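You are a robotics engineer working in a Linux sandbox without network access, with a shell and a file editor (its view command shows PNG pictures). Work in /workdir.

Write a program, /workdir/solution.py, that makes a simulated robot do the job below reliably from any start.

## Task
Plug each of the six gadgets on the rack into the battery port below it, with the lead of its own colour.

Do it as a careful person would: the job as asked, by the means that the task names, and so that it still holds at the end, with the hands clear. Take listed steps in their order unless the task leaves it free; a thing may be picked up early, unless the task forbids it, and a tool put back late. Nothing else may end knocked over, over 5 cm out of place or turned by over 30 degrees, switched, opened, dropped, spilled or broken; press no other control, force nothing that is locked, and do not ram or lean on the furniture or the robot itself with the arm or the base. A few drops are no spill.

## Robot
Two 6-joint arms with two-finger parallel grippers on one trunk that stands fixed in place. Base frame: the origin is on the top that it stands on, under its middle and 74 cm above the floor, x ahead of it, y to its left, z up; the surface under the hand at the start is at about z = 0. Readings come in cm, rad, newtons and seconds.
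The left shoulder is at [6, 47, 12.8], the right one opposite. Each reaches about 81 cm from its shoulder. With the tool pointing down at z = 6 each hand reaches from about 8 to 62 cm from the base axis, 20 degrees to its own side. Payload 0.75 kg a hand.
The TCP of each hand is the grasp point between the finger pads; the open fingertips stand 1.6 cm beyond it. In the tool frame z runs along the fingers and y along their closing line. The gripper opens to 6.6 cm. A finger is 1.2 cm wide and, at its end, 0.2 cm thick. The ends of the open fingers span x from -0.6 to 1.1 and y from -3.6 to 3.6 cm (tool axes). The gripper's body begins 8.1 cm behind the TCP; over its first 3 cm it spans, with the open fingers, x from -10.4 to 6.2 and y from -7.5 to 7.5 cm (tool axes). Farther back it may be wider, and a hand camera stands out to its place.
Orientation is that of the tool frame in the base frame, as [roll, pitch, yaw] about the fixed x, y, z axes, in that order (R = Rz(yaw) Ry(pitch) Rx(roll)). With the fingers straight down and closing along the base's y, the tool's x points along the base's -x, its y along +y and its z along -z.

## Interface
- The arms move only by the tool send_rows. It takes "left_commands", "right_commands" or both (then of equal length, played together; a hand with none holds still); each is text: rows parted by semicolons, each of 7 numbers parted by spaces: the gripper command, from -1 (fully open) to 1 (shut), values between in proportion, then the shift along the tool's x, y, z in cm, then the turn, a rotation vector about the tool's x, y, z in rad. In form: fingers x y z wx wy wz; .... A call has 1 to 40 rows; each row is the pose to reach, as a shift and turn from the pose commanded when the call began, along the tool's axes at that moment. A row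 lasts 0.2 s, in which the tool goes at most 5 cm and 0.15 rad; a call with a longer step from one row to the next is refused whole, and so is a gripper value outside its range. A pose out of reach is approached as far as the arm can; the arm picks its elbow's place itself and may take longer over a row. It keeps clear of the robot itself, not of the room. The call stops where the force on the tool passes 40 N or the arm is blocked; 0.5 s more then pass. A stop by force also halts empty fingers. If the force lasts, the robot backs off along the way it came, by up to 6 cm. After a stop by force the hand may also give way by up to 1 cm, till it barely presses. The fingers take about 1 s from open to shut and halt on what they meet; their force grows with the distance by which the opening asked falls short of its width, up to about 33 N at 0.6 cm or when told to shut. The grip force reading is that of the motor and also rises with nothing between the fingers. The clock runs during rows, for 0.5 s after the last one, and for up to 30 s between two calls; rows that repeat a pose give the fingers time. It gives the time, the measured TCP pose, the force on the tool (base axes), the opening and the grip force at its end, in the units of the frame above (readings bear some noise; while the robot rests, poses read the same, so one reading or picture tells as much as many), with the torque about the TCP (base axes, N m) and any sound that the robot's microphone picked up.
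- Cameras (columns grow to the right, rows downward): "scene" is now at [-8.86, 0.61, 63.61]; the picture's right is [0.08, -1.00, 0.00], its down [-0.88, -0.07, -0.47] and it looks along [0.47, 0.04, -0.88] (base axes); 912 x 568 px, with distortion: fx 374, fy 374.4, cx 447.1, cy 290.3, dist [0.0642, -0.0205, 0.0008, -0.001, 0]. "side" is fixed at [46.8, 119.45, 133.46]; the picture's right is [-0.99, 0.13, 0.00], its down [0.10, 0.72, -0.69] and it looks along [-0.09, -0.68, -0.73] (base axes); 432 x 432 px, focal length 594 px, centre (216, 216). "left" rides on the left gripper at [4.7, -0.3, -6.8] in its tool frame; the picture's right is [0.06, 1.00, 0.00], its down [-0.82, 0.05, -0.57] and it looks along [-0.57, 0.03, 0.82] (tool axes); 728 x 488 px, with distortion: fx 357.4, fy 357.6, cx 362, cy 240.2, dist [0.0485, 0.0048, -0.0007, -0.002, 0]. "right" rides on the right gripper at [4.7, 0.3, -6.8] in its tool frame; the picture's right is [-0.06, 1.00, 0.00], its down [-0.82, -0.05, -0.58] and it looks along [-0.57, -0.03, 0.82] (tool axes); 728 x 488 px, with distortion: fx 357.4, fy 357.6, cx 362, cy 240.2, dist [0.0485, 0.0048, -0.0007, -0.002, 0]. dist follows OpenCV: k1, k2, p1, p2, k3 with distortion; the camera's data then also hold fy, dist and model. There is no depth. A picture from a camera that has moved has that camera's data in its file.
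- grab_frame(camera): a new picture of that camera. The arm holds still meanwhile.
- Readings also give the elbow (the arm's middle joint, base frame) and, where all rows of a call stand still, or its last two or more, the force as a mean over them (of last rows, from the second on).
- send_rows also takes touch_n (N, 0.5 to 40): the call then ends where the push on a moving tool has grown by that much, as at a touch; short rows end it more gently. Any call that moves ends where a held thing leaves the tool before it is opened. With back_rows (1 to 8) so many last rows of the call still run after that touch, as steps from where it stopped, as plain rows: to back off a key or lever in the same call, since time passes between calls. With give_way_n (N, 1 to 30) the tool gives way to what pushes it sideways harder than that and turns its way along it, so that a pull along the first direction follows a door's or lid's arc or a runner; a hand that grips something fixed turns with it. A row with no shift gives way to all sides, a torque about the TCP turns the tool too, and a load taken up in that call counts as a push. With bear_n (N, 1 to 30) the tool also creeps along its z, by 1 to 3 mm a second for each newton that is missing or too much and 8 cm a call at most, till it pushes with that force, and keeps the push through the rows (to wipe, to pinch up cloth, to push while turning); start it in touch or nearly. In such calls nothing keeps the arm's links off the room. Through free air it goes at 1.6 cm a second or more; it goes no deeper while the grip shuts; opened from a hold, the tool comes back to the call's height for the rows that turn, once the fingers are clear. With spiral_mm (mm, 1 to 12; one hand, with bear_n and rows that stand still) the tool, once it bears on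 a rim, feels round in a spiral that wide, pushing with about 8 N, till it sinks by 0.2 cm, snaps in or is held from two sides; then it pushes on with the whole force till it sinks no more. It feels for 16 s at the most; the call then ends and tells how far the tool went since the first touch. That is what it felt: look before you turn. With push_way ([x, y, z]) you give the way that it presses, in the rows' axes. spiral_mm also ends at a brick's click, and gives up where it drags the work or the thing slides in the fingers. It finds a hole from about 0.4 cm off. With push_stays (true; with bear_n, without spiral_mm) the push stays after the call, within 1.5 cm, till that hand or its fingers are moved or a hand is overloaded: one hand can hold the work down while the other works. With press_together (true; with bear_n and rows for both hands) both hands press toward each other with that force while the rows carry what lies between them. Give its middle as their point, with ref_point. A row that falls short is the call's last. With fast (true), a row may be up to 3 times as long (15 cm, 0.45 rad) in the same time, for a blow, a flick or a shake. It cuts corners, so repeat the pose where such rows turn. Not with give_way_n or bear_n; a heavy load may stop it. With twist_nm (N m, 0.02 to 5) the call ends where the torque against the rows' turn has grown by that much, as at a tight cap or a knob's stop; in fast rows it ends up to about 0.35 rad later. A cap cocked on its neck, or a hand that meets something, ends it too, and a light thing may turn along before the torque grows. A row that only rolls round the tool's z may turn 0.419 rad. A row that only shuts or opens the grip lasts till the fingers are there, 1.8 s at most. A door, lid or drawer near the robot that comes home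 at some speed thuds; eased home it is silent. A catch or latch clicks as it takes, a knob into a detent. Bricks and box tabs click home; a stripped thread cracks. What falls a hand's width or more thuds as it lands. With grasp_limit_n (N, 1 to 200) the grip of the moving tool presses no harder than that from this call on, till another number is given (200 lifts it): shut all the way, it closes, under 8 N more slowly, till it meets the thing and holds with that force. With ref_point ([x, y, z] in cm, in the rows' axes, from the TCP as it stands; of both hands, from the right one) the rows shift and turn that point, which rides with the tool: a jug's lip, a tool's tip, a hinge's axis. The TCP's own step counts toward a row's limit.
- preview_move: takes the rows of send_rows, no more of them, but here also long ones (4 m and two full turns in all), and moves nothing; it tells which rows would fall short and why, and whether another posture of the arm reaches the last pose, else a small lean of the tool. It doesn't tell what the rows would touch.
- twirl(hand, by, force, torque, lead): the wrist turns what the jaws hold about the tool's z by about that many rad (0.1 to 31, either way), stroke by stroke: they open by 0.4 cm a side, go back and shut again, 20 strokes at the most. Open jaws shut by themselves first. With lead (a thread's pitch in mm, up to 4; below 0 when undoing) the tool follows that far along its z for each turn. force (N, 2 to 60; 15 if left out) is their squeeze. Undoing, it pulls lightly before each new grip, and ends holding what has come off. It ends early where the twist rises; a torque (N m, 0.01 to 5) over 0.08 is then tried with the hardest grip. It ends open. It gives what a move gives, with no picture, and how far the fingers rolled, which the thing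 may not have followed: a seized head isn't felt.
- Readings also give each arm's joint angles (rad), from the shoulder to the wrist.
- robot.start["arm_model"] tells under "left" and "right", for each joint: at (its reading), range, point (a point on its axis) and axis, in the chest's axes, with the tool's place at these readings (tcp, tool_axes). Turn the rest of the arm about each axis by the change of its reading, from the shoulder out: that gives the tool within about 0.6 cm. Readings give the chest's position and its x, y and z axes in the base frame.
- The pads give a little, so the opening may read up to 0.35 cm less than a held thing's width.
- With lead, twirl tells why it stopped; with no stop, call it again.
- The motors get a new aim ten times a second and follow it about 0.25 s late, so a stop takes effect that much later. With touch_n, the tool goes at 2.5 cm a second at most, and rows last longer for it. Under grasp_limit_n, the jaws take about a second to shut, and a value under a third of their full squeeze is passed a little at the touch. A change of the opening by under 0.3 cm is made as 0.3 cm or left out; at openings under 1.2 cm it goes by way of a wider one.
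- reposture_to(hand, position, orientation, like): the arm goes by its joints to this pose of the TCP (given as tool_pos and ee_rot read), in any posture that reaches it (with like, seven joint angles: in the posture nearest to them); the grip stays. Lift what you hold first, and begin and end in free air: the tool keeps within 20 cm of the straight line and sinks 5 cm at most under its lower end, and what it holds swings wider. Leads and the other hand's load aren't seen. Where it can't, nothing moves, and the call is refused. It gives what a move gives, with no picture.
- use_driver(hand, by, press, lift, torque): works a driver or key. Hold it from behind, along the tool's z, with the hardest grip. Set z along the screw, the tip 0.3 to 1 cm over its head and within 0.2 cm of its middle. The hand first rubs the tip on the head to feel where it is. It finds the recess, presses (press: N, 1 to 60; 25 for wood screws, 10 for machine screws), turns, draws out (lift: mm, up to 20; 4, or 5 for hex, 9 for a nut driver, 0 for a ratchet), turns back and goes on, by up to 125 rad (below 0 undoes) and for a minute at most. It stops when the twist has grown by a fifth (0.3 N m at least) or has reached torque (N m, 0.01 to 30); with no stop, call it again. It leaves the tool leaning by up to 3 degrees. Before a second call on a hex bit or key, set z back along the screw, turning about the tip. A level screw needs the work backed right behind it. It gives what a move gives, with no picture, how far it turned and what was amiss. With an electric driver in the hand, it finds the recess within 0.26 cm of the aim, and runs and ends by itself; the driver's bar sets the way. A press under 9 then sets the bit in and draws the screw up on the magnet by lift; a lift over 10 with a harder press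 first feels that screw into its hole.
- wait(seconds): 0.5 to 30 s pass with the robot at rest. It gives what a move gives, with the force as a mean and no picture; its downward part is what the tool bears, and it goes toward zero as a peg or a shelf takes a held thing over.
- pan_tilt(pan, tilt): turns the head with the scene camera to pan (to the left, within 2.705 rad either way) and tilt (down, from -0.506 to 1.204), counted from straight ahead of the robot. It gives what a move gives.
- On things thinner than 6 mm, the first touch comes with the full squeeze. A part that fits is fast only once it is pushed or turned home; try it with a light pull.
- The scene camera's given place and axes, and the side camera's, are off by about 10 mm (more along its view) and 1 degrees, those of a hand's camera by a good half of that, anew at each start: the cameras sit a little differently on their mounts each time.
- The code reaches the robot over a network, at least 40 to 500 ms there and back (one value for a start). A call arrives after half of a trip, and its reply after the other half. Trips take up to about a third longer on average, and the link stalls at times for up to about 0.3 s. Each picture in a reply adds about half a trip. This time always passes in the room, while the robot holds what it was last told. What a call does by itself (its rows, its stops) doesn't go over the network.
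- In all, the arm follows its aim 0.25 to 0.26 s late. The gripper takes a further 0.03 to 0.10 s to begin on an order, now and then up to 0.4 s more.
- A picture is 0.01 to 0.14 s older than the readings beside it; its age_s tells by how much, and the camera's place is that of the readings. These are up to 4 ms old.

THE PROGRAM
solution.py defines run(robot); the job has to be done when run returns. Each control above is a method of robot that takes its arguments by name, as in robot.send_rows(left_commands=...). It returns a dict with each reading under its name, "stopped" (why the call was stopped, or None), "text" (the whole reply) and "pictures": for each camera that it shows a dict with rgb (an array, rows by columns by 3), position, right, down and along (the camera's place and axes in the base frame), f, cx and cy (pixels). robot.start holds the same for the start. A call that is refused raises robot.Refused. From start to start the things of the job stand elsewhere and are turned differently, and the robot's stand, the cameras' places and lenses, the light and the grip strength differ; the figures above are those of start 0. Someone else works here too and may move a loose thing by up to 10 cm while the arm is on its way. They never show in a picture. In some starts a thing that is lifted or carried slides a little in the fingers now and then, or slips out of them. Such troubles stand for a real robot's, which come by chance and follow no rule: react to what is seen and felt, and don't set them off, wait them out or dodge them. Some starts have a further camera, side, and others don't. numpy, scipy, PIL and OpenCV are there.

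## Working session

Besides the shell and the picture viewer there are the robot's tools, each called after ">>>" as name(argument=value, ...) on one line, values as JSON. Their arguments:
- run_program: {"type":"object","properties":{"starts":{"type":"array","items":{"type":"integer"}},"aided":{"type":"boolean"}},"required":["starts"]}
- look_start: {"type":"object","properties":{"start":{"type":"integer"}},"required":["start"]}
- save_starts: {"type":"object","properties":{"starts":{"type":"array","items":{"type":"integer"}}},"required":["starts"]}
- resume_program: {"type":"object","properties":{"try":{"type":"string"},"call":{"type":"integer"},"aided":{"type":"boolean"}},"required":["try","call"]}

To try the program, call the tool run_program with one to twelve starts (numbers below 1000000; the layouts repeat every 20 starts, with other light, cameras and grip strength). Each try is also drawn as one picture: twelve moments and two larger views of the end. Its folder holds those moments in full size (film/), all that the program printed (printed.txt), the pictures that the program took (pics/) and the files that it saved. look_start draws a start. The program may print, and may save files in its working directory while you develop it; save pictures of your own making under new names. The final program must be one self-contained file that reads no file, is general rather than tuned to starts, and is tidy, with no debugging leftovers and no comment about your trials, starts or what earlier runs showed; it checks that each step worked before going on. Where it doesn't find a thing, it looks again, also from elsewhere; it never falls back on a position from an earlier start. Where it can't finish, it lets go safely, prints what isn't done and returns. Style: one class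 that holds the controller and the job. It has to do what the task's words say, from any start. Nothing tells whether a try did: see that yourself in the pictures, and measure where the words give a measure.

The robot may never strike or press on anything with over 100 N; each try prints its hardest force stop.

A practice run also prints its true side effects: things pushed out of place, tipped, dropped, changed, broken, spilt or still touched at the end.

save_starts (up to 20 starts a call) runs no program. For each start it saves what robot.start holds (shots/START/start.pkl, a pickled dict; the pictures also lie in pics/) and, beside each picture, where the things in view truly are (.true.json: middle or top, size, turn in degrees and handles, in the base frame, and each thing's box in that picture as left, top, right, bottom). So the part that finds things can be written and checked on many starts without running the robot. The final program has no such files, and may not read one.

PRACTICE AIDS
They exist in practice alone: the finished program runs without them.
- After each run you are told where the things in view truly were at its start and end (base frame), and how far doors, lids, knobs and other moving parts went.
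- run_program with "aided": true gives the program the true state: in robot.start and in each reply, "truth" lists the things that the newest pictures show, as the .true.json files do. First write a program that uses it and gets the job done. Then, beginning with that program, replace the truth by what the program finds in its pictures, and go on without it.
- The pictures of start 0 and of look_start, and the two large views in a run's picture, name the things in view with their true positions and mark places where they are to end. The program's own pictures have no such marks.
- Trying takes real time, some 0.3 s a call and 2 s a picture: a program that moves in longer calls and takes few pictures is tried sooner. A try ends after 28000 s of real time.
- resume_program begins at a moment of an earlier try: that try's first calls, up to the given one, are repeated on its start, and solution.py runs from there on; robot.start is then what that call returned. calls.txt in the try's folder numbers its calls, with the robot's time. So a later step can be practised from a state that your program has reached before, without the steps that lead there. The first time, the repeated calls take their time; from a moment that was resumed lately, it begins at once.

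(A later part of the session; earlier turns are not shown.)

```bash
cd /workdir && ls && ls dev src runs && wc -l src/* dev/*.py && cat src/a_geo.py src/consts.py
```

```text
dev
pics
runs
shots
show_truth.py
solution.py
src
start0
dev:
an1.py
av.pkl
avg.py
ba0.py
ba1.py
build.py
cal.pkl
cal1.py
cal2.py
calls.py
col.py
ed.py
fake.py
hooks.py
id1.py
id2.py
kin.py
lib.py
mont.py
p1_geo.py
pl1.py
plot.py
poses2.pkl
rack0.py
rl.py
showlog.py
t1.py
t2.py
t3.py
tips.py
tips2.py
xbase.py
zoom.py

runs:
002_start0
003_start0
004_start0
004_start11
004_start3
004_start8
005_start0
005_start3
006_start0
006_start3
007_start0
007_start1
007_start2
007_start3

src:
a_geo.py
b_rack.py
b_see.py
c_job.py
consts.py
  148 src/a_geo.py
  121 src/b_rack.py
  115 src/b_see.py
  297 src/c_job.py
   46 src/consts.py
   15 dev/an1.py
   28 dev/avg.py
   46 dev/ba0.py
   30 dev/ba1.py
   10 dev/build.py
   24 dev/cal1.py
   27 dev/cal2.py
    7 dev/calls.py
   32 dev/col.py
    6 dev/ed.py
   26 dev/fake.py
   38 dev/hooks.py
   19 dev/id1.py
   10 dev/id2.py
   21 dev/kin.py
   14 dev/lib.py
   14 dev/mont.py
   75 dev/p1_geo.py
   26 dev/pl1.py
   16 dev/plot.py
  112 dev/rack0.py
   18 dev/rl.py
   12 dev/showlog.py
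   43 dev/t1.py
   16 dev/t2.py
   38 dev/t3.py
   46 dev/tips.py
   42 dev/tips2.py
   38 dev/xbase.py
   13 dev/zoom.py
 1589 total
"""Connects six gadgets on a rack to the battery ports below them, each with the lead of its own colour.

Lengths are in cm. The rack frame has its origin on the table under the middle of the battery's face, with x into
the rack, y to the left and z up. A plug's frame sits in the middle of its body, with x toward its tip and z across
its flat sides.
"""
from itertools import product
from types import SimpleNamespace

import cv2
import numpy as np
from scipy.spatial.transform import Rotation

inv = np.linalg.inv
norm = np.linalg.norm
#CONSTANTS


# ---------------------------------------------------------------------------------------------------- geometry

def pose(xyz=(0, 0, 0), rotvec=(0, 0, 0)):
    """4 x 4 pose from a position and a rotation vector."""
    out = np.eye(4)
    out[:3, :3] = cv2.Rodrigues(np.array(rotvec, float))[0]
    out[:3, 3] = xyz
    return out


def twist(frame):
    """Position and rotation vector of a pose, as six numbers."""
    return np.r_[frame[:3, 3], Rotation.from_matrix(frame[:3, :3]).as_rotvec()]


def gap(start, end):
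    """Shift and turn, in the outer axes, that lead from one pose to another."""
    return np.r_[end[:3, 3] - start[:3, 3], twist(end @ inv(start))[3:]]


def moved(frame, shift=(0, 0, 0), turn=(0, 0, 0)):
    """The pose shifted, and turned about its own origin, in the outer axes."""
    out = pose(rotvec=turn) @ frame
    out[:3, 3] = frame[:3, 3] + shift
    return out


def carry(frame, points):
    return np.asarray(points, float) @ frame[:3, :3].T + frame[:3, 3]


def heading(frame):
    return np.arctan2(frame[1, 0], frame[0, 0])


def hand_pose(xyz, yaw=0.0, tilt=0.0):
    """Tool pose with the fingers down and the camera behind them; tilt swings the fingers forward."""
    return pose(xyz, (0, 0, yaw)) @ pose(rotvec=(0, np.pi - tilt, 0))


def solve(misfit, x, spread, tolerances=(30, 10, 4, 2, 2)):
    """Robust Gauss-Newton fit of x, which is expected to lie within spread of zero."""
    x = np.array(x, float)
    prior = np.diag(1 / np.square(spread))
    for tolerance in tolerances:
        r = misfit(x)
        slope = np.stack([(misfit(x + step) - r).ravel() / 1e-5 for step in np.eye(len(x)) * 1e-5], 1)
        weight = np.repeat(1 / (1 + np.mean(r.reshape(len(r), -1) ** 2, 1) / tolerance ** 2), r.size // len(r))
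        x -= np.linalg.solve(slope.T * weight @ slope + prior, slope.T @ (weight * r.ravel()) + prior @ x)
    return x


# -------------------------------------------------------------------------------------------------- kinematics

def make_chain(model, chest):
    """The six moving joints of an arm, in the base frame."""
    joints = [i for i, (low, high) in enumerate(model['range']) if high > low]
    at, limits, points, axes = (np.array(model[key], float)[joints] for key in ('at', 'range', 'point', 'axis'))
    tool = pose(np.add(model['tcp'], chest), Rotation.from_matrix(np.transpose(model['tool_axes'])).as_rotvec())
    return SimpleNamespace(joints=joints, at=at, limits=limits, points=points + chest, tool=tool,
                           axes=axes / norm(axes, axis=1, keepdims=True))


def forward(chain, q, with_jacobian=False):
    frame, axes, points = np.eye(4), [], []
    for axis, point, angle in zip(chain.axes, chain.points, q - chain.at):
        axes.append(frame[:3, :3] @ axis)
        points.append(carry(frame, point))
        step = pose(rotvec=axis * angle)
        step[:3, 3] = point - step[:3, :3] @ point
        frame = frame @ step
    tool = frame @ chain.tool
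    return (tool, np.c_[np.cross(axes, tool[:3, 3] - points), axes].T) if with_jacobian else tool


def inverse(chain, goal, q):
    """Joint angles near q that give the pose; None where there are none."""
    for _ in range(40):
        tool, jacobian = forward(chain, q, True)
        step = np.linalg.lstsq(jacobian, gap(tool, goal), rcond=None)[0]
        q = q + step / max(1, np.abs(step).max() / 0.3)
        if np.abs(step).max() < 1e-4:
            return q
    return None


def softness(chain, q):
    """What has to be added to the joints' aims against gravity, and what more either way against friction."""
    sag = SAG * forward(chain, q, True)[1][2]
    return sag, FRICTION + LOAD_FRICTION * np.abs(sag)


# ----------------------------------------------------------------------------------------------------- cameras

def make_view(picture):
    axes = np.c_[picture['right'], picture['down'], picture['along']]
    given = pose(picture['position'], Rotation.from_matrix(axes).as_rotvec())
    return SimpleNamespace(rgb=np.ascontiguousarray(picture['rgb'], np.float32), given=given, pose=given, wood=WOOD,
                           f=np.array([picture['f'], picture.get('fy', picture['f'])]),
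                           centre=np.array([picture['cx'], picture['cy']]),
                           dist=np.array(picture.get('dist', np.zeros(5)), float))


def project(view, points, camera=None):
    """Pixels of points, given in the frame in which the camera has its pose."""
    q = carry(inv(view.pose if camera is None else camera), points)
    x, y = np.moveaxis(np.clip(q[..., :2] / np.maximum(q[..., 2:], 1e-3), -1.6, 1.6), -1, 0)
    k1, k2, p1, p2, k3 = view.dist
    r = x * x + y * y
    s = 1 + r * (k1 + r * (k2 + r * k3))
    return np.stack([x * s + 2 * p1 * x * y + p2 * (r + 2 * x * x),
                     y * s + 2 * p2 * x * y + p1 * (r + 2 * y * y)], -1) * view.f + view.centre


def sample(image, pixels):
    """Image values at a 2-D array of pixels; zero outside the picture."""
    return cv2.remap(image, pixels.astype(np.float32), None, cv2.INTER_LINEAR)


def inside(view, pixels, margin=1):
    return np.all((pixels >= margin) & (pixels <= np.array(view.rgb.shape[1::-1]) - 1 - margin), -1)


def peak_offset(before, peak, after):
    return 0.5 * (before - after) / (before - 2 * peak + after - 1e-9)


def chroma(rgb):
    level = np.log(rgb + 15)
    return level[..., :2] - level[..., 1:]

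# Colours as (log red/green, log green/blue), with that of the table top for reference.
HUES = {'orange': (0.68, 0.87), 'red': (1.1, 0.1), 'blue': (-0.47, -0.54),
        'white': (0.02, 0.05), 'green': (-0.8, 0.58), 'yellow': (0.15, 1.25)}
WOOD = np.array([0.19, 0.35])

# The rack: for each gadget its own port and the battery port below it.
PORT_Y = (18.3, 11.9, 4.3, -3.0, -10.3, -17.5)
BATTERY_PORTS = {colour: np.array([0.0, y, 3.0]) for colour, y in zip(HUES, PORT_Y)}
GADGET_PORTS = {colour: BATTERY_PORTS[colour] + (3.7, 0, up) for colour, up in zip(HUES, (6, 5, 5, 5.2, 5, 5.8))}
GADGET_PLUGS = dict(zip(HUES, ('round', 'narrow', 'narrow', 'narrow', 'narrow', 'round')))
PORT_SIZES = {'wide': (1.33, 0.555), 'narrow': (0.94, 0.35), 'round': (0.65, 0.65)}
# Strokes of the numerals over the battery ports, in tenths of a millimetre.
NUMERAL_RISE = 1.935
NUMERALS = (
    ((-40, 31), (1, 47), (1, -41), (-38, -41), (27, -41)),
    ((-34, 30), (-25, 42), (-4, 47), (17, 41), (26, 25), (17, 6), (-21, -20), (-35, -41), (30, -41)),
    ((-33, 32), (-20, 44), (-1, 47), (19, 41), (26, 27), (15, 10), (-8, 4), (17, -3), (28, -20), (19, -37),
     (-2, -42), (-23, -38), (-35, -26)),
    ((14, -41), (14, 47), (5, 47), (-40, -19), (33, -19)),
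    ((27, 48), (-27, 48), (-31, 5), (2, 14), (22, 5), (30, -14), (21, -36), (-1, -43), (-22, -39), (-33, -27)),
    ((24, 37), (0, 47), (-22, 38), (-33, 10), (-31, -20), (-20, -38), (0, -43), (20, -35), (26, -15), (19, 5),
     (0, 12), (-30, -2)))
FACE_CELL = 0.03

# Plugs: length, width and height of the body, and length of the metal tip.
BODIES = {'wide': (2.8, 1.7, 1.2), 'narrow': (2.8, 1.4, 1.2), 'round': (2.8, 1.3, 1.2)}
TIP_LENGTHS = {'wide': 0.9, 'narrow': 0.6, 'round': 1.0}
EDGE_RADIUS = 0.15

# An open finger in the tool frame: the middle of its tip, and its outline as the hand camera sees it.
FINGERTIP = np.array([0.47, 3.3, 1.62])
FINGER_OUTLINE = FINGERTIP + np.array([(-1.03, 0, -3), (-0.51, 0, 0), (0.51, 0, 0), (1.03, 2, -3)])

FULL_OPENING = 6.6
PICK_OPENING = 3.2
PICK_TILT = 0.2
ROW_TIME = 0.2
# The soft joints: N m for each rad that a joint is behind its aim; the rad that it sags for each cm by which the tool
# stands out from it; and the rad that it takes to overcome its friction, bare and for each rad of sag.
STIFFNESS = np.array([60, 280, 280, 60, 120, 7])
SAG = np.array([0, 0.38, 0.25, 0.5, 0.8, 0]) / 1000
FRICTION = np.array([2, 0, 0, 3, 2, 2]) / 1000
LOAD_FRICTION = np.array([0, 0.68, 0.5, 0, 0, 0])
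# Height of a held plug at which the rest of its lead hangs clear of everything on the table.
CARRY_HEIGHT = 42
```

```bash
cd /workdir && cat src/b_see.py src/b_rack.py
```

```text
def likeness(rgb, colour, wood):
    """How far colours lie on the way from that of the table (0) to the named one (1)."""
    way = HUES[colour] - WOOD
    off = (chroma(rgb) - wood) / (way @ way)
    along = off @ way
    return np.minimum(along, 3 - along) - np.abs(off @ (-way[1], way[0]))


def colour_map(view, colour):
    """For each pixel, from 0 to 1, whether it shows the named colour."""
    rgb = cv2.GaussianBlur(view.rgb, (0, 0), 0.8)
    share = np.clip(likeness(rgb, colour, view.wood) * 4 - 1, 0, 1)
    if colour == 'white':
        share *= np.clip((rgb[..., 1] - 50) / 30, 0, 1)
    return share.astype(np.float32)


# ------------------------------------------------------------------------------------------------------- plugs

def spot_plugs(view, colour, middle, reach, count=4):
    """Likely plugs of a colour that lie level, within reach (x, y) of a point and at its height, best first."""
    cell = 0.2
    xs, ys = (np.arange(-r - 5, r + 5, cell) + m for r, m in zip(reach, middle))
    grid = np.stack(np.meshgrid(xs, ys, middle[2], indexing='ij'), -1)[:, :, 0]
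    plan = sample(colour_map(view, colour), project(view, grid))
    x, y = np.mgrid[-22:23, -22:23] * cell
    yaws = np.arange(-18, 18) * np.pi / 18
    scores = []
    for yaw in yaws:
        along, across = x * np.cos(yaw) + y * np.sin(yaw), np.abs(y * np.cos(yaw) - x * np.sin(yaw))
        body = (np.abs(along) < 1.3) * (across < 0.65) * (0.1 + across)
        sides = (np.abs(along) < 2.2) & (np.abs(across - 1.6) < 0.3)
        cord = (np.abs(along + 2.5) < 0.6) & (across < 0.3)
        ahead = (np.abs(along - 2.7) < 0.6) & (across < 0.5)
        kernel = sum(weight * part / part.sum() for weight, part in ((1, body), (-1, sides), (0.3, cord), (-0.3, ahead)))
        scores.append(cv2.filter2D(plan, -1, kernel, borderType=cv2.BORDER_CONSTANT))
    best, which = np.max(scores, 0), np.argmax(scores, 0)
    best[np.any(np.abs(grid - middle)[..., :2] > reach, -1)] = 0
    found = []
    while len(found) < count and best.max() > 0.35:
        at = np.unravel_index(best.argmax(), best.shape)
        found.append(SimpleNamespace(pose=pose(grid[at], (0, 0, yaws[which[at]])), score=best[at]))
        best[norm(grid - grid[at], axis=-1) < 2.5] = 0
    return found


def plug_outline(size, eye):
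    """Points on the outline of a plug's body seen from the eye, with outward and lengthwise directions."""
    half = np.array(size) / 2 - EDGE_RADIUS
    rows = []
    for axis, signs in product(range(3), product((-1, 1), repeat=2)):
        corner = np.insert(signs, axis, 0)
        if np.sum(corner * eye > half) != 1:
            continue
        way, pieces = np.eye(3)[axis], int(half[axis] / 0.13)
        for place in (np.arange(pieces) + 0.5) / pieces * 2 - 1:
            point = (corner + way * place) * half
            out = np.cross(way, point - eye)
            out *= np.sign(out @ corner) / norm(out)
            rows.append((point + out * EDGE_RADIUS, out, way))
    points, outward, lengthwise = np.moveaxis(rows, 1, 0)
    sleeve = np.outer(-size[0] / 2 - np.arange(0, 2, 0.2), (1, 0, 0)) - eye
    sights = (points - eye) / norm(points - eye, axis=1, keepdims=True)
    free = norm(np.cross(sights[:, None], sleeve), axis=-1).min(1) > 0.4
    return points[free], outward[free], lengthwise[free]


def plug_edges(view, colour, plug, outline, span):
    """How far outside each outline point the plug's colour ends, and how plainly."""
    points, outward, lengthwise = (part[:, None, None] for part in outline)
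    step, window = 0.01, 18
    offsets = np.arange(-round(span / step) - window, round(span / step) + window + 1) * step
    strips = points + outward * offsets[:, None] + lengthwise * np.linspace(-0.1, 0.1, 5)[:, None, None]
    pixels = project(view, carry(plug, strips))
    profile = sample(view.rgb, pixels.reshape(-1, len(offsets), 2)).reshape(*strips.shape).mean(1)
    profile = cv2.GaussianBlur(profile, (13, 1), 2)
    share = np.clip(likeness(profile, colour, view.wood) * 2, 0, 1)
    if colour == 'white':
        blue = profile[..., 2]
        share = np.clip(blue / np.percentile(blue[:, :window], 70) * 1.4, 0, 1) * (1 + share) / 2
    total = np.cumsum(share, 1)
    drop = (2 * total[:, window:-window] - total[:, :-2 * window] - total[:, 2 * window:]) / window
    change = norm(np.gradient(np.sqrt(profile + 15), axis=1), axis=-1)[:, window:-window]
    best = np.argmax(np.maximum(drop, 0) ** 2 * change, 1)
    plain = drop[np.arange(len(best)), best] * inside(view, pixels).all((1, 2))
    return offsets[window + best], plain


def fit_plug(views, colour, size, start, spread, spans=(0.6, 0.3, 0.12)):
    """Pose of a plug's body near the start pose, and the share of its outline that the pictures bear out."""
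    def placed(x):
        return start @ pose(x[:3], x[3:])

    def misfit(x):
        return np.concatenate([np.sum((project(view, carry(placed(x), points)) - seen) * normals, 1)
                               for view, points, seen, normals in edges]) / 0.03

    x = np.zeros(6)
    for span in spans:
        plug, edges, count = placed(x), [], 0
        for view in views:
            outline = plug_outline(size, carry(inv(plug), view.pose[:3, 3]))
            offsets, plain = plug_edges(view, colour, plug, outline, span)
            count += len(offsets)
            points, outward, lengthwise, offsets = (part[plain > 0.2] for part in (*outline, offsets))
            seen = points + outward * offsets[:, None]
            seen, out, along = (project(view, carry(plug, seen + 0.01 * way)) for way in (0, outward, lengthwise))
            normals = (along - seen)[:, ::-1] * (1, -1)
            edges.append((view, points, seen, 0.01 * normals / np.sum(normals * (out - seen), 1, keepdims=True)))
        if len(misfit(x)) < 8:
            return start, 0.0
        x = solve(misfit, x, spread, (span * 25, span * 12, span * 12))
    return placed(x), np.sum(1 / (1 + (misfit(x) / 2.5) ** 2)) / count


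# ------------------------------------------------------------------------------------------ rack and fingertips

def face_grid(half_width, half_height):
    """Offsets from a point of the rack's front to the cells of an upright picture around it."""
    y, z = np.meshgrid(*(-np.arange(-half, half + 1) * FACE_CELL for half in (half_width, half_height)))
    return np.stack([0 * y, y, z], -1)


def make_marks():
    """The ports and numerals on the rack's front, each with a picture of how it looks."""
    def port(kind):
        half = np.array(PORT_SIZES[kind]) / 2
        offsets = np.abs(face_grid(*np.round((half + 0.27) / FACE_CELL))[..., 1:])
        outside = norm(offsets, axis=-1) - half[0] if kind == 'round' else np.max(offsets - half, -1)
        return np.clip(outside / FACE_CELL + 0.5, 0, 1).astype(np.float32)

    marks = []
    for colour, strokes in zip(HUES, NUMERALS):
        numeral = cv2.polylines(np.ones((111, 123), np.float32), [np.array(strokes) * (1, -1) + (61, 55)], False, 0, 16)
        marks += [SimpleNamespace(at=GADGET_PORTS[colour], look=port(GADGET_PLUGS[colour]), colour=colour),
                  SimpleNamespace(at=BATTERY_PORTS[colour], look=port('wide'), colour=None),
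                  SimpleNamespace(at=BATTERY_PORTS[colour] + (0, 0, NUMERAL_RISE), colour=None,
                                  look=cv2.resize(numeral, (41, 37), interpolation=cv2.INTER_AREA))]
    return marks


MARKS = make_marks()


def match_mark(view, brightness, mark, span):
    """Pixel at which a mark shows best within span of where it is expected, and how well it matches there."""
    pixels = project(view, mark.at + np.diag((0, FACE_CELL, FACE_CELL)))
    far = span > 3
    if not inside(view, pixels[0], 5) or far and mark.colour in (None, 'white'):
        return pixels[0], 0
    blur = 1 / np.maximum(norm(pixels[1:] - pixels[0], axis=1), 0.05)
    look = cv2.GaussianBlur(mark.look, (0, 0), blur[0], sigmaY=blur[1], borderType=cv2.BORDER_REPLICATE)
    k = int(span / FACE_CELL)
    face = sample(brightness, project(view, mark.at + face_grid(look.shape[1] // 2 + k, look.shape[0] // 2 + k)))
    match = cv2.matchTemplate(face, look, cv2.TM_CCOEFF_NORMED)
    if far:
        around = sample(colour_map(view, mark.colour), project(view, mark.at + face_grid(k, k)))
        match *= cv2.blur(around, (70, 30)) > 0.5
    i, j = np.unravel_index(match.argmax(), match.shape)
    if not (0 < i < 2 * k and 0 < j < 2 * k):
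        return pixels[0], 0
    shift = (0, j - k + peak_offset(*match[i, j - 1:j + 2]), i - k + peak_offset(*match[i - 1:i + 2, j]))
    return project(view, mark.at - np.array(shift) * FACE_CELL), match[i, j]


def sight_rack(view, spans, spread=(1.5, 1.5, 1.5, 0.07, 0.07, 0.07), least=0.75):
    """Corrects the view's pose by the rack's marks. Gives the marks that agree and their pixels."""
    def misfit(x):
        return (project(view, points, start @ pose(x[:3], x[3:])) - pixels) / 0.5

    start, x, brightness = view.pose, np.zeros(6), view.rgb.max(2)
    for span in spans:
        found = [(mark.at, *match_mark(view, brightness, mark, span)) for mark in MARKS]
        found = [(point, pixel) for point, pixel, match in found if match > least]
        if not found:
            return np.zeros((0, 3)), np.zeros((0, 2))
        points, pixels = (np.array(part) for part in zip(*found))
        x = solve(misfit, x, spread, (100, 30, 10, 4, 2, 2))
        view.pose = start @ pose(x[:3], x[3:])
    agree = norm(misfit(x), axis=1) < 4
    return points[agree], pixels[agree]


def spot_rack(view):
    """Rough pose of the rack in the base frame, from the row of coloured gadgets."""
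    probes = {}
    for colour, (x, y, z) in GADGET_PORTS.items():
        if colour != 'white':
            half, top = 1.6 if colour == 'orange' else 2.8, 2 * z - 7.5
            rows = [(x + deep, y + off, top, 1) for deep in (0.3, 2.8, 5.3) for off in (-half, 0, half)]
            rows += [(x, y + off, 7.9, 1) for off in (-half, half)]
            rows += [(x, y + off, 6.7, -0.5) for off in (-half, 0, half)]
            rows += [(x + 1.3, y + off, top, -0.5) for off in (-half - 1.3, half + 1.3)]
            probes[colour] = np.array(rows).T, cv2.GaussianBlur(colour_map(view, colour), (0, 0), 1.5)
    best = np.array([33.0, 0, 0])
    for counts, steps in (((12, 16, 6), (1.5, 1.5, 0.06)), ((5, 5, 4), (0.3, 0.3, 0.015))):
        tries = best + np.array(list(product(*(range(-n, n + 1) for n in counts)))) * steps
        cos, sin, score = np.cos(tries[:, 2:]), np.sin(tries[:, 2:]), 0
        for (x, y, z, weight), share in probes.values():
            points = np.stack([tries[:, :1] + cos * x - sin * y, tries[:, 1:2] + sin * x + cos * y, z + 0 * cos], -1)
            score = score + sample(share, project(view, points, view.given)) @ weight
        best = tries[np.argmax(score)]
    return pose((*best[:2], 0), (0, 0, best[2]))


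def table_colour(view):
    """How the bare table before the rack looks to this camera."""
    pixels = project(view, np.stack(np.meshgrid(np.arange(-16, -2, 0.5), np.arange(-20, 20, 0.5), 0), -1)[:, :, 0])
    rgb = sample(cv2.blur(view.rgb, (5, 5)), pixels)[inside(view, pixels)]
    hues = chroma(rgb[(rgb[:, 1] > 60) & (rgb[:, 0] < 240)])
    hues = hues[norm(hues - WOOD, axis=1) < 0.25]
    return np.median(hues, 0) if len(hues) > 20 else WOOD


def spot_fingertips(views, mount):
    """Pixels of the two open fingertips, which alone stay sharp in the mean of several pictures."""
    def fine(image):
        return image - cv2.GaussianBlur(image, (0, 0), 5)

    mean = np.log(np.mean([view.rgb.max(2) for view in views], 0) + 10)
    half, span, found = 40, 75, []
    for mirror in ((1, -1, 1), (1, 1, 1)):
        tip = project(views[0], FINGERTIP * mirror, mount)
        outline = (project(views[0], FINGER_OUTLINE * mirror, mount) - tip + half + 0.5) * 4 - 0.5
        look = cv2.fillPoly(np.ones((8 * half + 4,) * 2, np.float32), [np.round(outline).astype(np.int32)], 0)
        look = cv2.GaussianBlur(cv2.resize(look, None, fx=0.25, fy=0.25, interpolation=cv2.INTER_AREA), (0, 0), 1)
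        patch = cv2.getRectSubPix(mean, (2 * (half + span) + 1,) * 2, tuple(np.round(tip)))
        match = cv2.matchTemplate(fine(patch), fine(look), cv2.TM_CCOEFF_NORMED)
        i, j = np.add(np.unravel_index(match[1:-1, 1:-1].argmax(), (2 * span - 1,) * 2), 1)
        if match[i, j] < 0.35:
            raise RuntimeError('a fingertip does not show in its camera')
        found.append(np.round(tip) - span + (j + peak_offset(*match[i, j - 1:j + 2]),
                                             i + peak_offset(*match[i - 1:i + 2, j])))
    return np.array(found)
```

```bash
cd /workdir && cat src/c_job.py
```

```text
class LeadPlugger:
    """Moves the two arms and does the job. Poses are in the rack frame, where nothing else is said."""

    def __init__(self, robot):
        self.robot = robot
        self.arms = [self.make_arm(name, side) for name, side in (('left', 1), ('right', -1))]
        self.rack = None
        self.plugged = set()
        self.note(robot.start)
        for arm in self.arms:
            arm.aim = arm.read

    def make_arm(self, name, side):
        start = self.robot.start
        chain = make_chain(start['arm_model'][name], np.array(start['chest position'], float))
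        return SimpleNamespace(name=name, side=side, chain=chain, q=chain.at, offsets=np.zeros(6), rack=np.eye(4),
                               mount=None, wood=WOOD, opening=FULL_OPENING, held=None, aim_known=False)

    # -------------------------------------------------------------------------------------------------- moving

    def note(self, reply):
        """Takes over the readings of a reply."""
        self.reply = reply
        for arm in self.arms:
            turn = Rotation.from_euler('xyz', reply[f'{arm.name}_ee_rot']).as_rotvec()
            arm.read = pose(reply[f'{arm.name}_tool_pos'], turn)
            rough = np.array(reply[f'{arm.name}_joint angles'], float)[arm.chain.joints]
            exact = inverse(arm.chain, arm.read, rough)
            arm.q = rough if exact is None else exact
            arm.width = reply[f'{arm.name}_width']
            arm.force = np.array(reply[f'{arm.name}_contact_force'], float)

    @staticmethod
    def tool(arm, q=None):
        """Where the tool truly is at the joint readings q."""
        return inv(arm.rack) @ forward(arm.chain, (arm.q if q is None else q) + arm.offsets)

    @staticmethod
    def joints(arm, goal, near=None):
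        """Joint readings at which the tool truly has the pose; None where it is out of reach."""
        chain, goal = arm.chain, arm.rack @ goal
        shoulder, elbow, wrist = chain.points[[1, 2, 4]]
        out = carry(goal @ inv(chain.tool), wrist) - shoulder
        if norm(out) > norm(elbow - shoulder) + norm(wrist - elbow) - 1.5:
            return None
        if near is None:
            swing = np.arctan2(out[1], out[0]) - np.arctan2(*(wrist - shoulder)[1::-1])
            near = chain.at.copy()
            near[0] += swing * chain.axes[0, 2]
            near[5] += (heading(goal @ inv(chain.tool)) - swing) * chain.axes[5, 2]
            near[5] = (near[5] + np.pi) % (2 * np.pi) - np.pi
        q = inverse(chain, goal, near + arm.offsets)
        if q is None:
            return None
        q = q - arm.offsets
        return q if np.all((q > chain.limits[:, 0] + 0.06) & (q < chain.limits[:, 1] - 0.06)) else None

    def route(self, arm, goals, speed):
        """Times and joint readings along straight lines through the goals.

        Where a pose is out of reach, the fingers lean away from the shoulder by as much as it takes.
        """
        here = before = self.tool(arm)
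        shoulder = carry(inv(arm.rack), arm.chain.points[1])
        times, path, lean = [0], [arm.q], 0
        for goal in goals:
            way = gap(here, goal)
            steps = int(max(norm(way[:3]) / 2, norm(way[3:]) / 0.1)) + 1
            for part in np.outer(np.arange(1, steps + 1) / steps, way):
                wanted = moved(here, part[:3], part[3:])
                axis = np.cross(wanted[:3, 3] - shoulder, (0, 0, 1))
                for lean in np.arange(max(0, lean - 0.15), 0.01 + max(0, wanted[2, 3] - 4) / 20, 0.05):
                    leaning = moved(wanted, turn=axis / norm(axis) * lean)
                    q = self.joints(arm, leaning, path[-1])
                    if q is not None:
                        break
                else:
                    raise RuntimeError(f'the {arm.name} hand cannot reach {wanted[:3, 3].round(1)}')
                step = gap(before, leaning)
                times.append(times[-1] + max(norm(step[:3]) / speed, norm(step[3:]) / 0.55, 1e-3))
                path.append(q)
                before = leaning
            here = goal
        return np.array(times), np.array(path)

    def move(self, arm, *goals, speed=16, calm=False, **options):
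        """Moves the tool through the goals. A calm move is smoothed over the swing of a hanging lead."""
        times, path = self.route(arm, goals, speed)
        clock = np.linspace(0, times[-1], int(times[-1] / ROW_TIME) + 2)
        path = np.transpose([np.interp(clock, times, joint) for joint in path.T])
        for rows in (5, 6) if calm else (2,):
            path = np.transpose([np.convolve(np.pad(joint, rows - 1, 'edge'), np.ones(rows) / rows, 'valid')
                                 for joint in path.T])
        lead = self.aimed(arm) - arm.q - softness(arm.chain, arm.q)[0]
        kept, aims = np.clip(lead, -0.025, 0.025) * (times[-1] < 0.7), []
        for last, q in zip(path, path[1:]):
            sag, band = softness(arm.chain, q)
            lead = np.clip(lead + (q - last) * band / 0.001, np.minimum(kept, -band), np.maximum(kept, band))
            aims.append(forward(arm.chain, q + sag + lead))
        for first in range(0, len(aims), 36):
            self.send(arm, aims[first:first + 36], **options)

    @staticmethod
    def aimed(arm):
        """The joint angles at which the motors aim."""
        q = inverse(arm.chain, arm.aim, arm.q)
        return arm.q if q is None else q

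    def press(self, arm, goal, force, wiggle=0.0):
        """Aims the soft joints so far past the goal that the held plug, level and there, pushes along its axis."""
        q = self.joints(arm, goal, arm.q)
        if q is None:
            raise RuntimeError(f'the {arm.name} hand cannot reach the port')
        sag, band = softness(arm.chain, q)
        way, lever = arm.rack[:3, 0], (arm.rack @ goal)[:3, :3] @ arm.held.pose[:3, 3]
        torques = forward(arm.chain, q, True)[1].T @ np.r_[way, np.cross(lever, way)] * force / 100
        start = self.aimed(arm)
        lead = np.clip(start - arm.q - sag + (q - arm.q) * band / 0.001, -band, band) * (not wiggle)
        end = q + sag + lead + torques / STIFFNESS
        rows = int(np.abs(end - start).max() / 0.012) + 2
        path = list(np.linspace(start, end, rows + 1)[1:])
        if wiggle:
            path += [end + wiggle * (band + 0.004) * part for part in (1, -1, 1, -1, 0.8, -0.6, 0.3, 0)]
        self.send(arm, [forward(arm.chain, q) for q in path])

    def send(self, arm, aims, **options):
        """Sends poses, given as the robot reads them, as rows."""
        rows, last = [], arm.aim
        for aim in aims:
            way = gap(last, aim)
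            steps = int(max(norm(way[:3]) / 4.8, norm(way[3:]) / 0.135)) + 1
            rows += [twist(inv(arm.aim) @ moved(last, way[:3] * k / steps, way[3:] * k / steps))
                     for k in range(1, steps + 1)]
            last = aim
        grip = 1 - 2 * arm.opening / FULL_OPENING
        text = ';'.join(' '.join(f'{value:.5f}' for value in (grip, *row)) for row in rows)
        self.note(self.robot.send_rows(**{f'{arm.name}_commands': text}, **options))
        arm.aim = last
        halt = self.reply['stopped'] or next((key for key in self.reply if 'as far as' in key), None)
        if halt or 'bear_n' in options:
            arm.aim, arm.aim_known = arm.read, False
        if halt and not options:
            raise RuntimeError(f'the {arm.name} arm stopped: {halt}')

    def resync(self, arm):
        """After a stop the robot's aim is not known; in free air, this sets it to where the tool is."""
        if not arm.aim_known:
            aim = arm.read
            self.note(self.robot.reposture_to(hand=arm.name, position=list(self.reply[f'{arm.name}_tool_pos']),
                                              orientation=list(self.reply[f'{arm.name}_ee_rot']),
                                              like=list(self.reply[f'{arm.name}_joint angles'])))
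            arm.aim, arm.aim_known = aim, True

    def set_fingers(self, arm, opening):
        arm.opening = opening
        self.send(arm, [arm.aim] * 2)

    def park(self, arm):
        """Takes the hand up and out to its own side, clear of the table's middle and of the head's view."""
        here = self.tool(arm)
        goal = inv(arm.rack) @ hand_pose((30, 48 * arm.side, 24))
        if norm(gap(here, goal)[:3]) > 4:
            self.move(arm, moved(here, (0, 0, max(0, 18 - here[2, 3]))), goal, speed=20)
        self.resync(arm)

    # ------------------------------------------------------------------------------------------------- looking

    def grab(self, camera):
        return make_view(self.robot.grab_frame(camera=camera)['pictures'][camera])

    def overview(self):
        """A picture from the head, tied to the rack."""
        view = self.grab('scene')
        rough = spot_rack(view)
        view.pose = inv(rough) @ view.given
        view.wood = table_colour(view)
        points, pixels = sight_rack(view, (1.5, 0.6, 0.3), (1, 1, 1.5, 0.02, 0.02, 0.02), 0.7)
        if len(points) < 4:
            raise RuntimeError('the rack does not show in the head camera')

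        def placed(x):
            return rough @ pose((x[0], x[1], 0), (0, 0, x[2]))

        def camera(x):
            return inv(placed(x)) @ view.given @ pose(x[3:6], x[6:])

        x = solve(lambda x: (project(view, points, camera(x)) - pixels) / 0.4, np.zeros(9),
                  (9, 9, 1, 0.7, 0.7, 2, 0.012, 0.012, 0.012))
        view.pose, view.rack = camera(x), placed(x)
        return view

    def look(self, arm):
        """A picture from a hand."""
        view = self.grab(arm.name)
        if arm.mount is None:
            arm.mount = arm.given_mount = inv(arm.read) @ view.given
        view.q = arm.q
        view.pose, view.wood = self.tool(arm) @ arm.mount, arm.wood
        return view

    def survey(self, arm):
        """Looks at the rack from several places, to learn where it stands and how the arm's readings err."""
        arm.rack, arm.errors, arm.sightings, arm.fingertips = self.rack, np.zeros(15), [], None
        arm.opening = FULL_OPENING
        middle, views = carry(inv(self.rack), (self.rack[0, 3], 0, 0))[1] * arm.side, []
        stations = ((-12, max(9, middle + 14), 13, -0.2, 0.5, 0), (-8, 21, 8, -0.45, 0.25, -0.15),
                    (-5, 13, 13, 0.15, 0.2, 0.2), (-5, (13 + middle) / 2, 6, 0.3, 0.2, 0),
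                    (-4, middle - 2, 11, -0.1, 0.35, -0.25), (-4, middle + 1, 5, 0, 0.2, 0),
                    (-9, 9, 11, -0.5, 0.45, 0.1), (-4, 16, 5, 0, 0.2, 0))
        for x, y, z, yaw, tilt, roll in stations:
            goal = moved(hand_pose((x, y * arm.side, z), yaw * arm.side, tilt), turn=(roll * arm.side, 0, 0))
            if self.joints(arm, goal) is None:
                continue
            self.move(arm, goal)
            views.append(self.look(arm))
            points, pixels = sight_rack(views[-1], (2, 1, 0.4) if arm.sightings else (5, 2, 1, 0.4))
            if len(points) >= (3 if arm.sightings else 5):
                arm.sightings.append((views[-1], points, pixels))
                self.calibrate(arm)
        if len(arm.sightings) < 4:
            raise RuntimeError(f'the rack does not show in the {arm.name} camera')
        arm.wood = np.median([table_colour(view) for view, _, _ in arm.sightings], 0)
        for _ in range(2):
            arm.fingertips = spot_fingertips(views, arm.mount)
            self.calibrate(arm)

    def calibrate(self, arm):
        """Fits the rack's pose, the joints' offsets and the camera's mount to what the hand has seen."""
        def misfit(x):
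            arm.rack = moved(self.rack, x[:3], (0, 0, x[3]))
            arm.offsets = np.r_[0, x[4:9]]
            arm.mount = moved(arm.given_mount, x[9:12], x[12:])
            errors = [(project(view, points, self.tool(arm, view.q) @ arm.mount) - pixels) / 1.5
                      for view, points, pixels in arm.sightings]
            if arm.fingertips is not None:
                tips = FINGERTIP * [(1, -1, 1), (1, 1, 1)]
                errors.append((project(arm.sightings[0][0], tips, arm.mount) - arm.fingertips) / 1.5)
            return np.vstack(errors)

        arm.errors = solve(misfit, arm.errors, (3, 3, 0.4, 0.1, 0.015, 0.015, 0.05, 0.05, 0.05) + (0.7,) * 3 + (0.01,) * 3)
        return misfit(arm.errors)

    # ------------------------------------------------------------------------------------------------- picking

    @staticmethod
    def grasp_pose(plug):
        """Tool pose at which the fingertips straddle a lying plug, just clear of what it lies on."""
        return hand_pose(carry(plug, (-0.2, 0, 0)) - (0, 0, 0.25), heading(plug), PICK_TILT) @ pose(-FINGERTIP * (1, 0, 1))

    def pick(self, arm, colour, kind, plug):
        """Takes up the plug that lies about there."""
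        arm.opening = FULL_OPENING
        goal = hand_pose(carry(plug, (-1, 0, 0)) + (0, 0, 8), heading(plug), -0.1)
        self.move(arm, moved(goal, (0, 0, 6)), goal)
        self.resync(arm)
        view = self.look(arm)
        spread = (1, 1, 0.3, 0.02, 0.02, 0.3)
        fits = [fit_plug([view], colour, BODIES[kind], found.pose, spread)
                for found in spot_plugs(view, colour, plug[:3, 3], (12, 12))]
        plug, share = max(fits, key=lambda fit: fit[1], default=(None, 0))
        if share < 0.6:
            raise RuntimeError(f'the {colour} {kind} plug does not show under the hand')
        arm.opening = PICK_OPENING
        self.move(arm, moved(self.grasp_pose(plug), (0, 0, 4)), moved(self.grasp_pose(plug), (0, 0, 2)), speed=8)
        plug, share = fit_plug([view, self.look(arm)], colour, BODIES[kind], plug, spread)
        if share < 0.6:
            raise RuntimeError(f'the {colour} {kind} plug has moved')
        self.move(arm, moved(self.grasp_pose(plug), (0, 0, 0.5)), speed=4)
        self.move(arm, self.grasp_pose(plug), speed=2)
        self.set_fingers(arm, 0)
        x, _, z = carry(inv(self.tool(arm)), plug[:3, 3])
        axis = self.tool(arm)[:3, :3].T @ plug[:3, 0]
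        arm.held = SimpleNamespace(colour=colour, kind=kind, pose=pose((x, 0, z), (0, np.arctan2(-axis[2], axis[0]), 0)))
        self.move(arm, moved(self.tool(arm), (0, 0, 3)), speed=6)
        self.check_held(arm)

    def check_held(self, arm):
        """Measures how the plug sits in the fingers."""
        held, view = arm.held, self.look(arm)
        view.pose = arm.mount
        held.pose, share = fit_plug([view], held.colour, BODIES[held.kind], held.pose, (0.3, 0.1, 0.1, 0.005, 0.05, 0.01))
        return share

    def holding(self, arm, xyz):
        """Tool pose that puts the held plug level at a point, facing the rack."""
        return pose(xyz) @ inv(arm.held.pose)

    def bring(self, arm, xyz):
        """Lifts the lead clear by its wide plug and lays it out behind the point to which that plug goes."""
        x, y, _ = carry(self.tool(arm), arm.held.pose[:3, 3])
        self.move(arm, self.holding(arm, (x - 3, y, CARRY_HEIGHT)), speed=12, calm=True)
        x, y, z = xyz
        self.move(arm, self.holding(arm, (x, y - 5, CARRY_HEIGHT)), speed=12, calm=True)
        self.move(arm, *(self.holding(arm, point) for point in (
            (x, y - 5, 31), (x - 6, y - 5, 23), (x - 7, y - 1, 10), (x - 5, y, z + 1), xyz)), speed=9, calm=True)
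```

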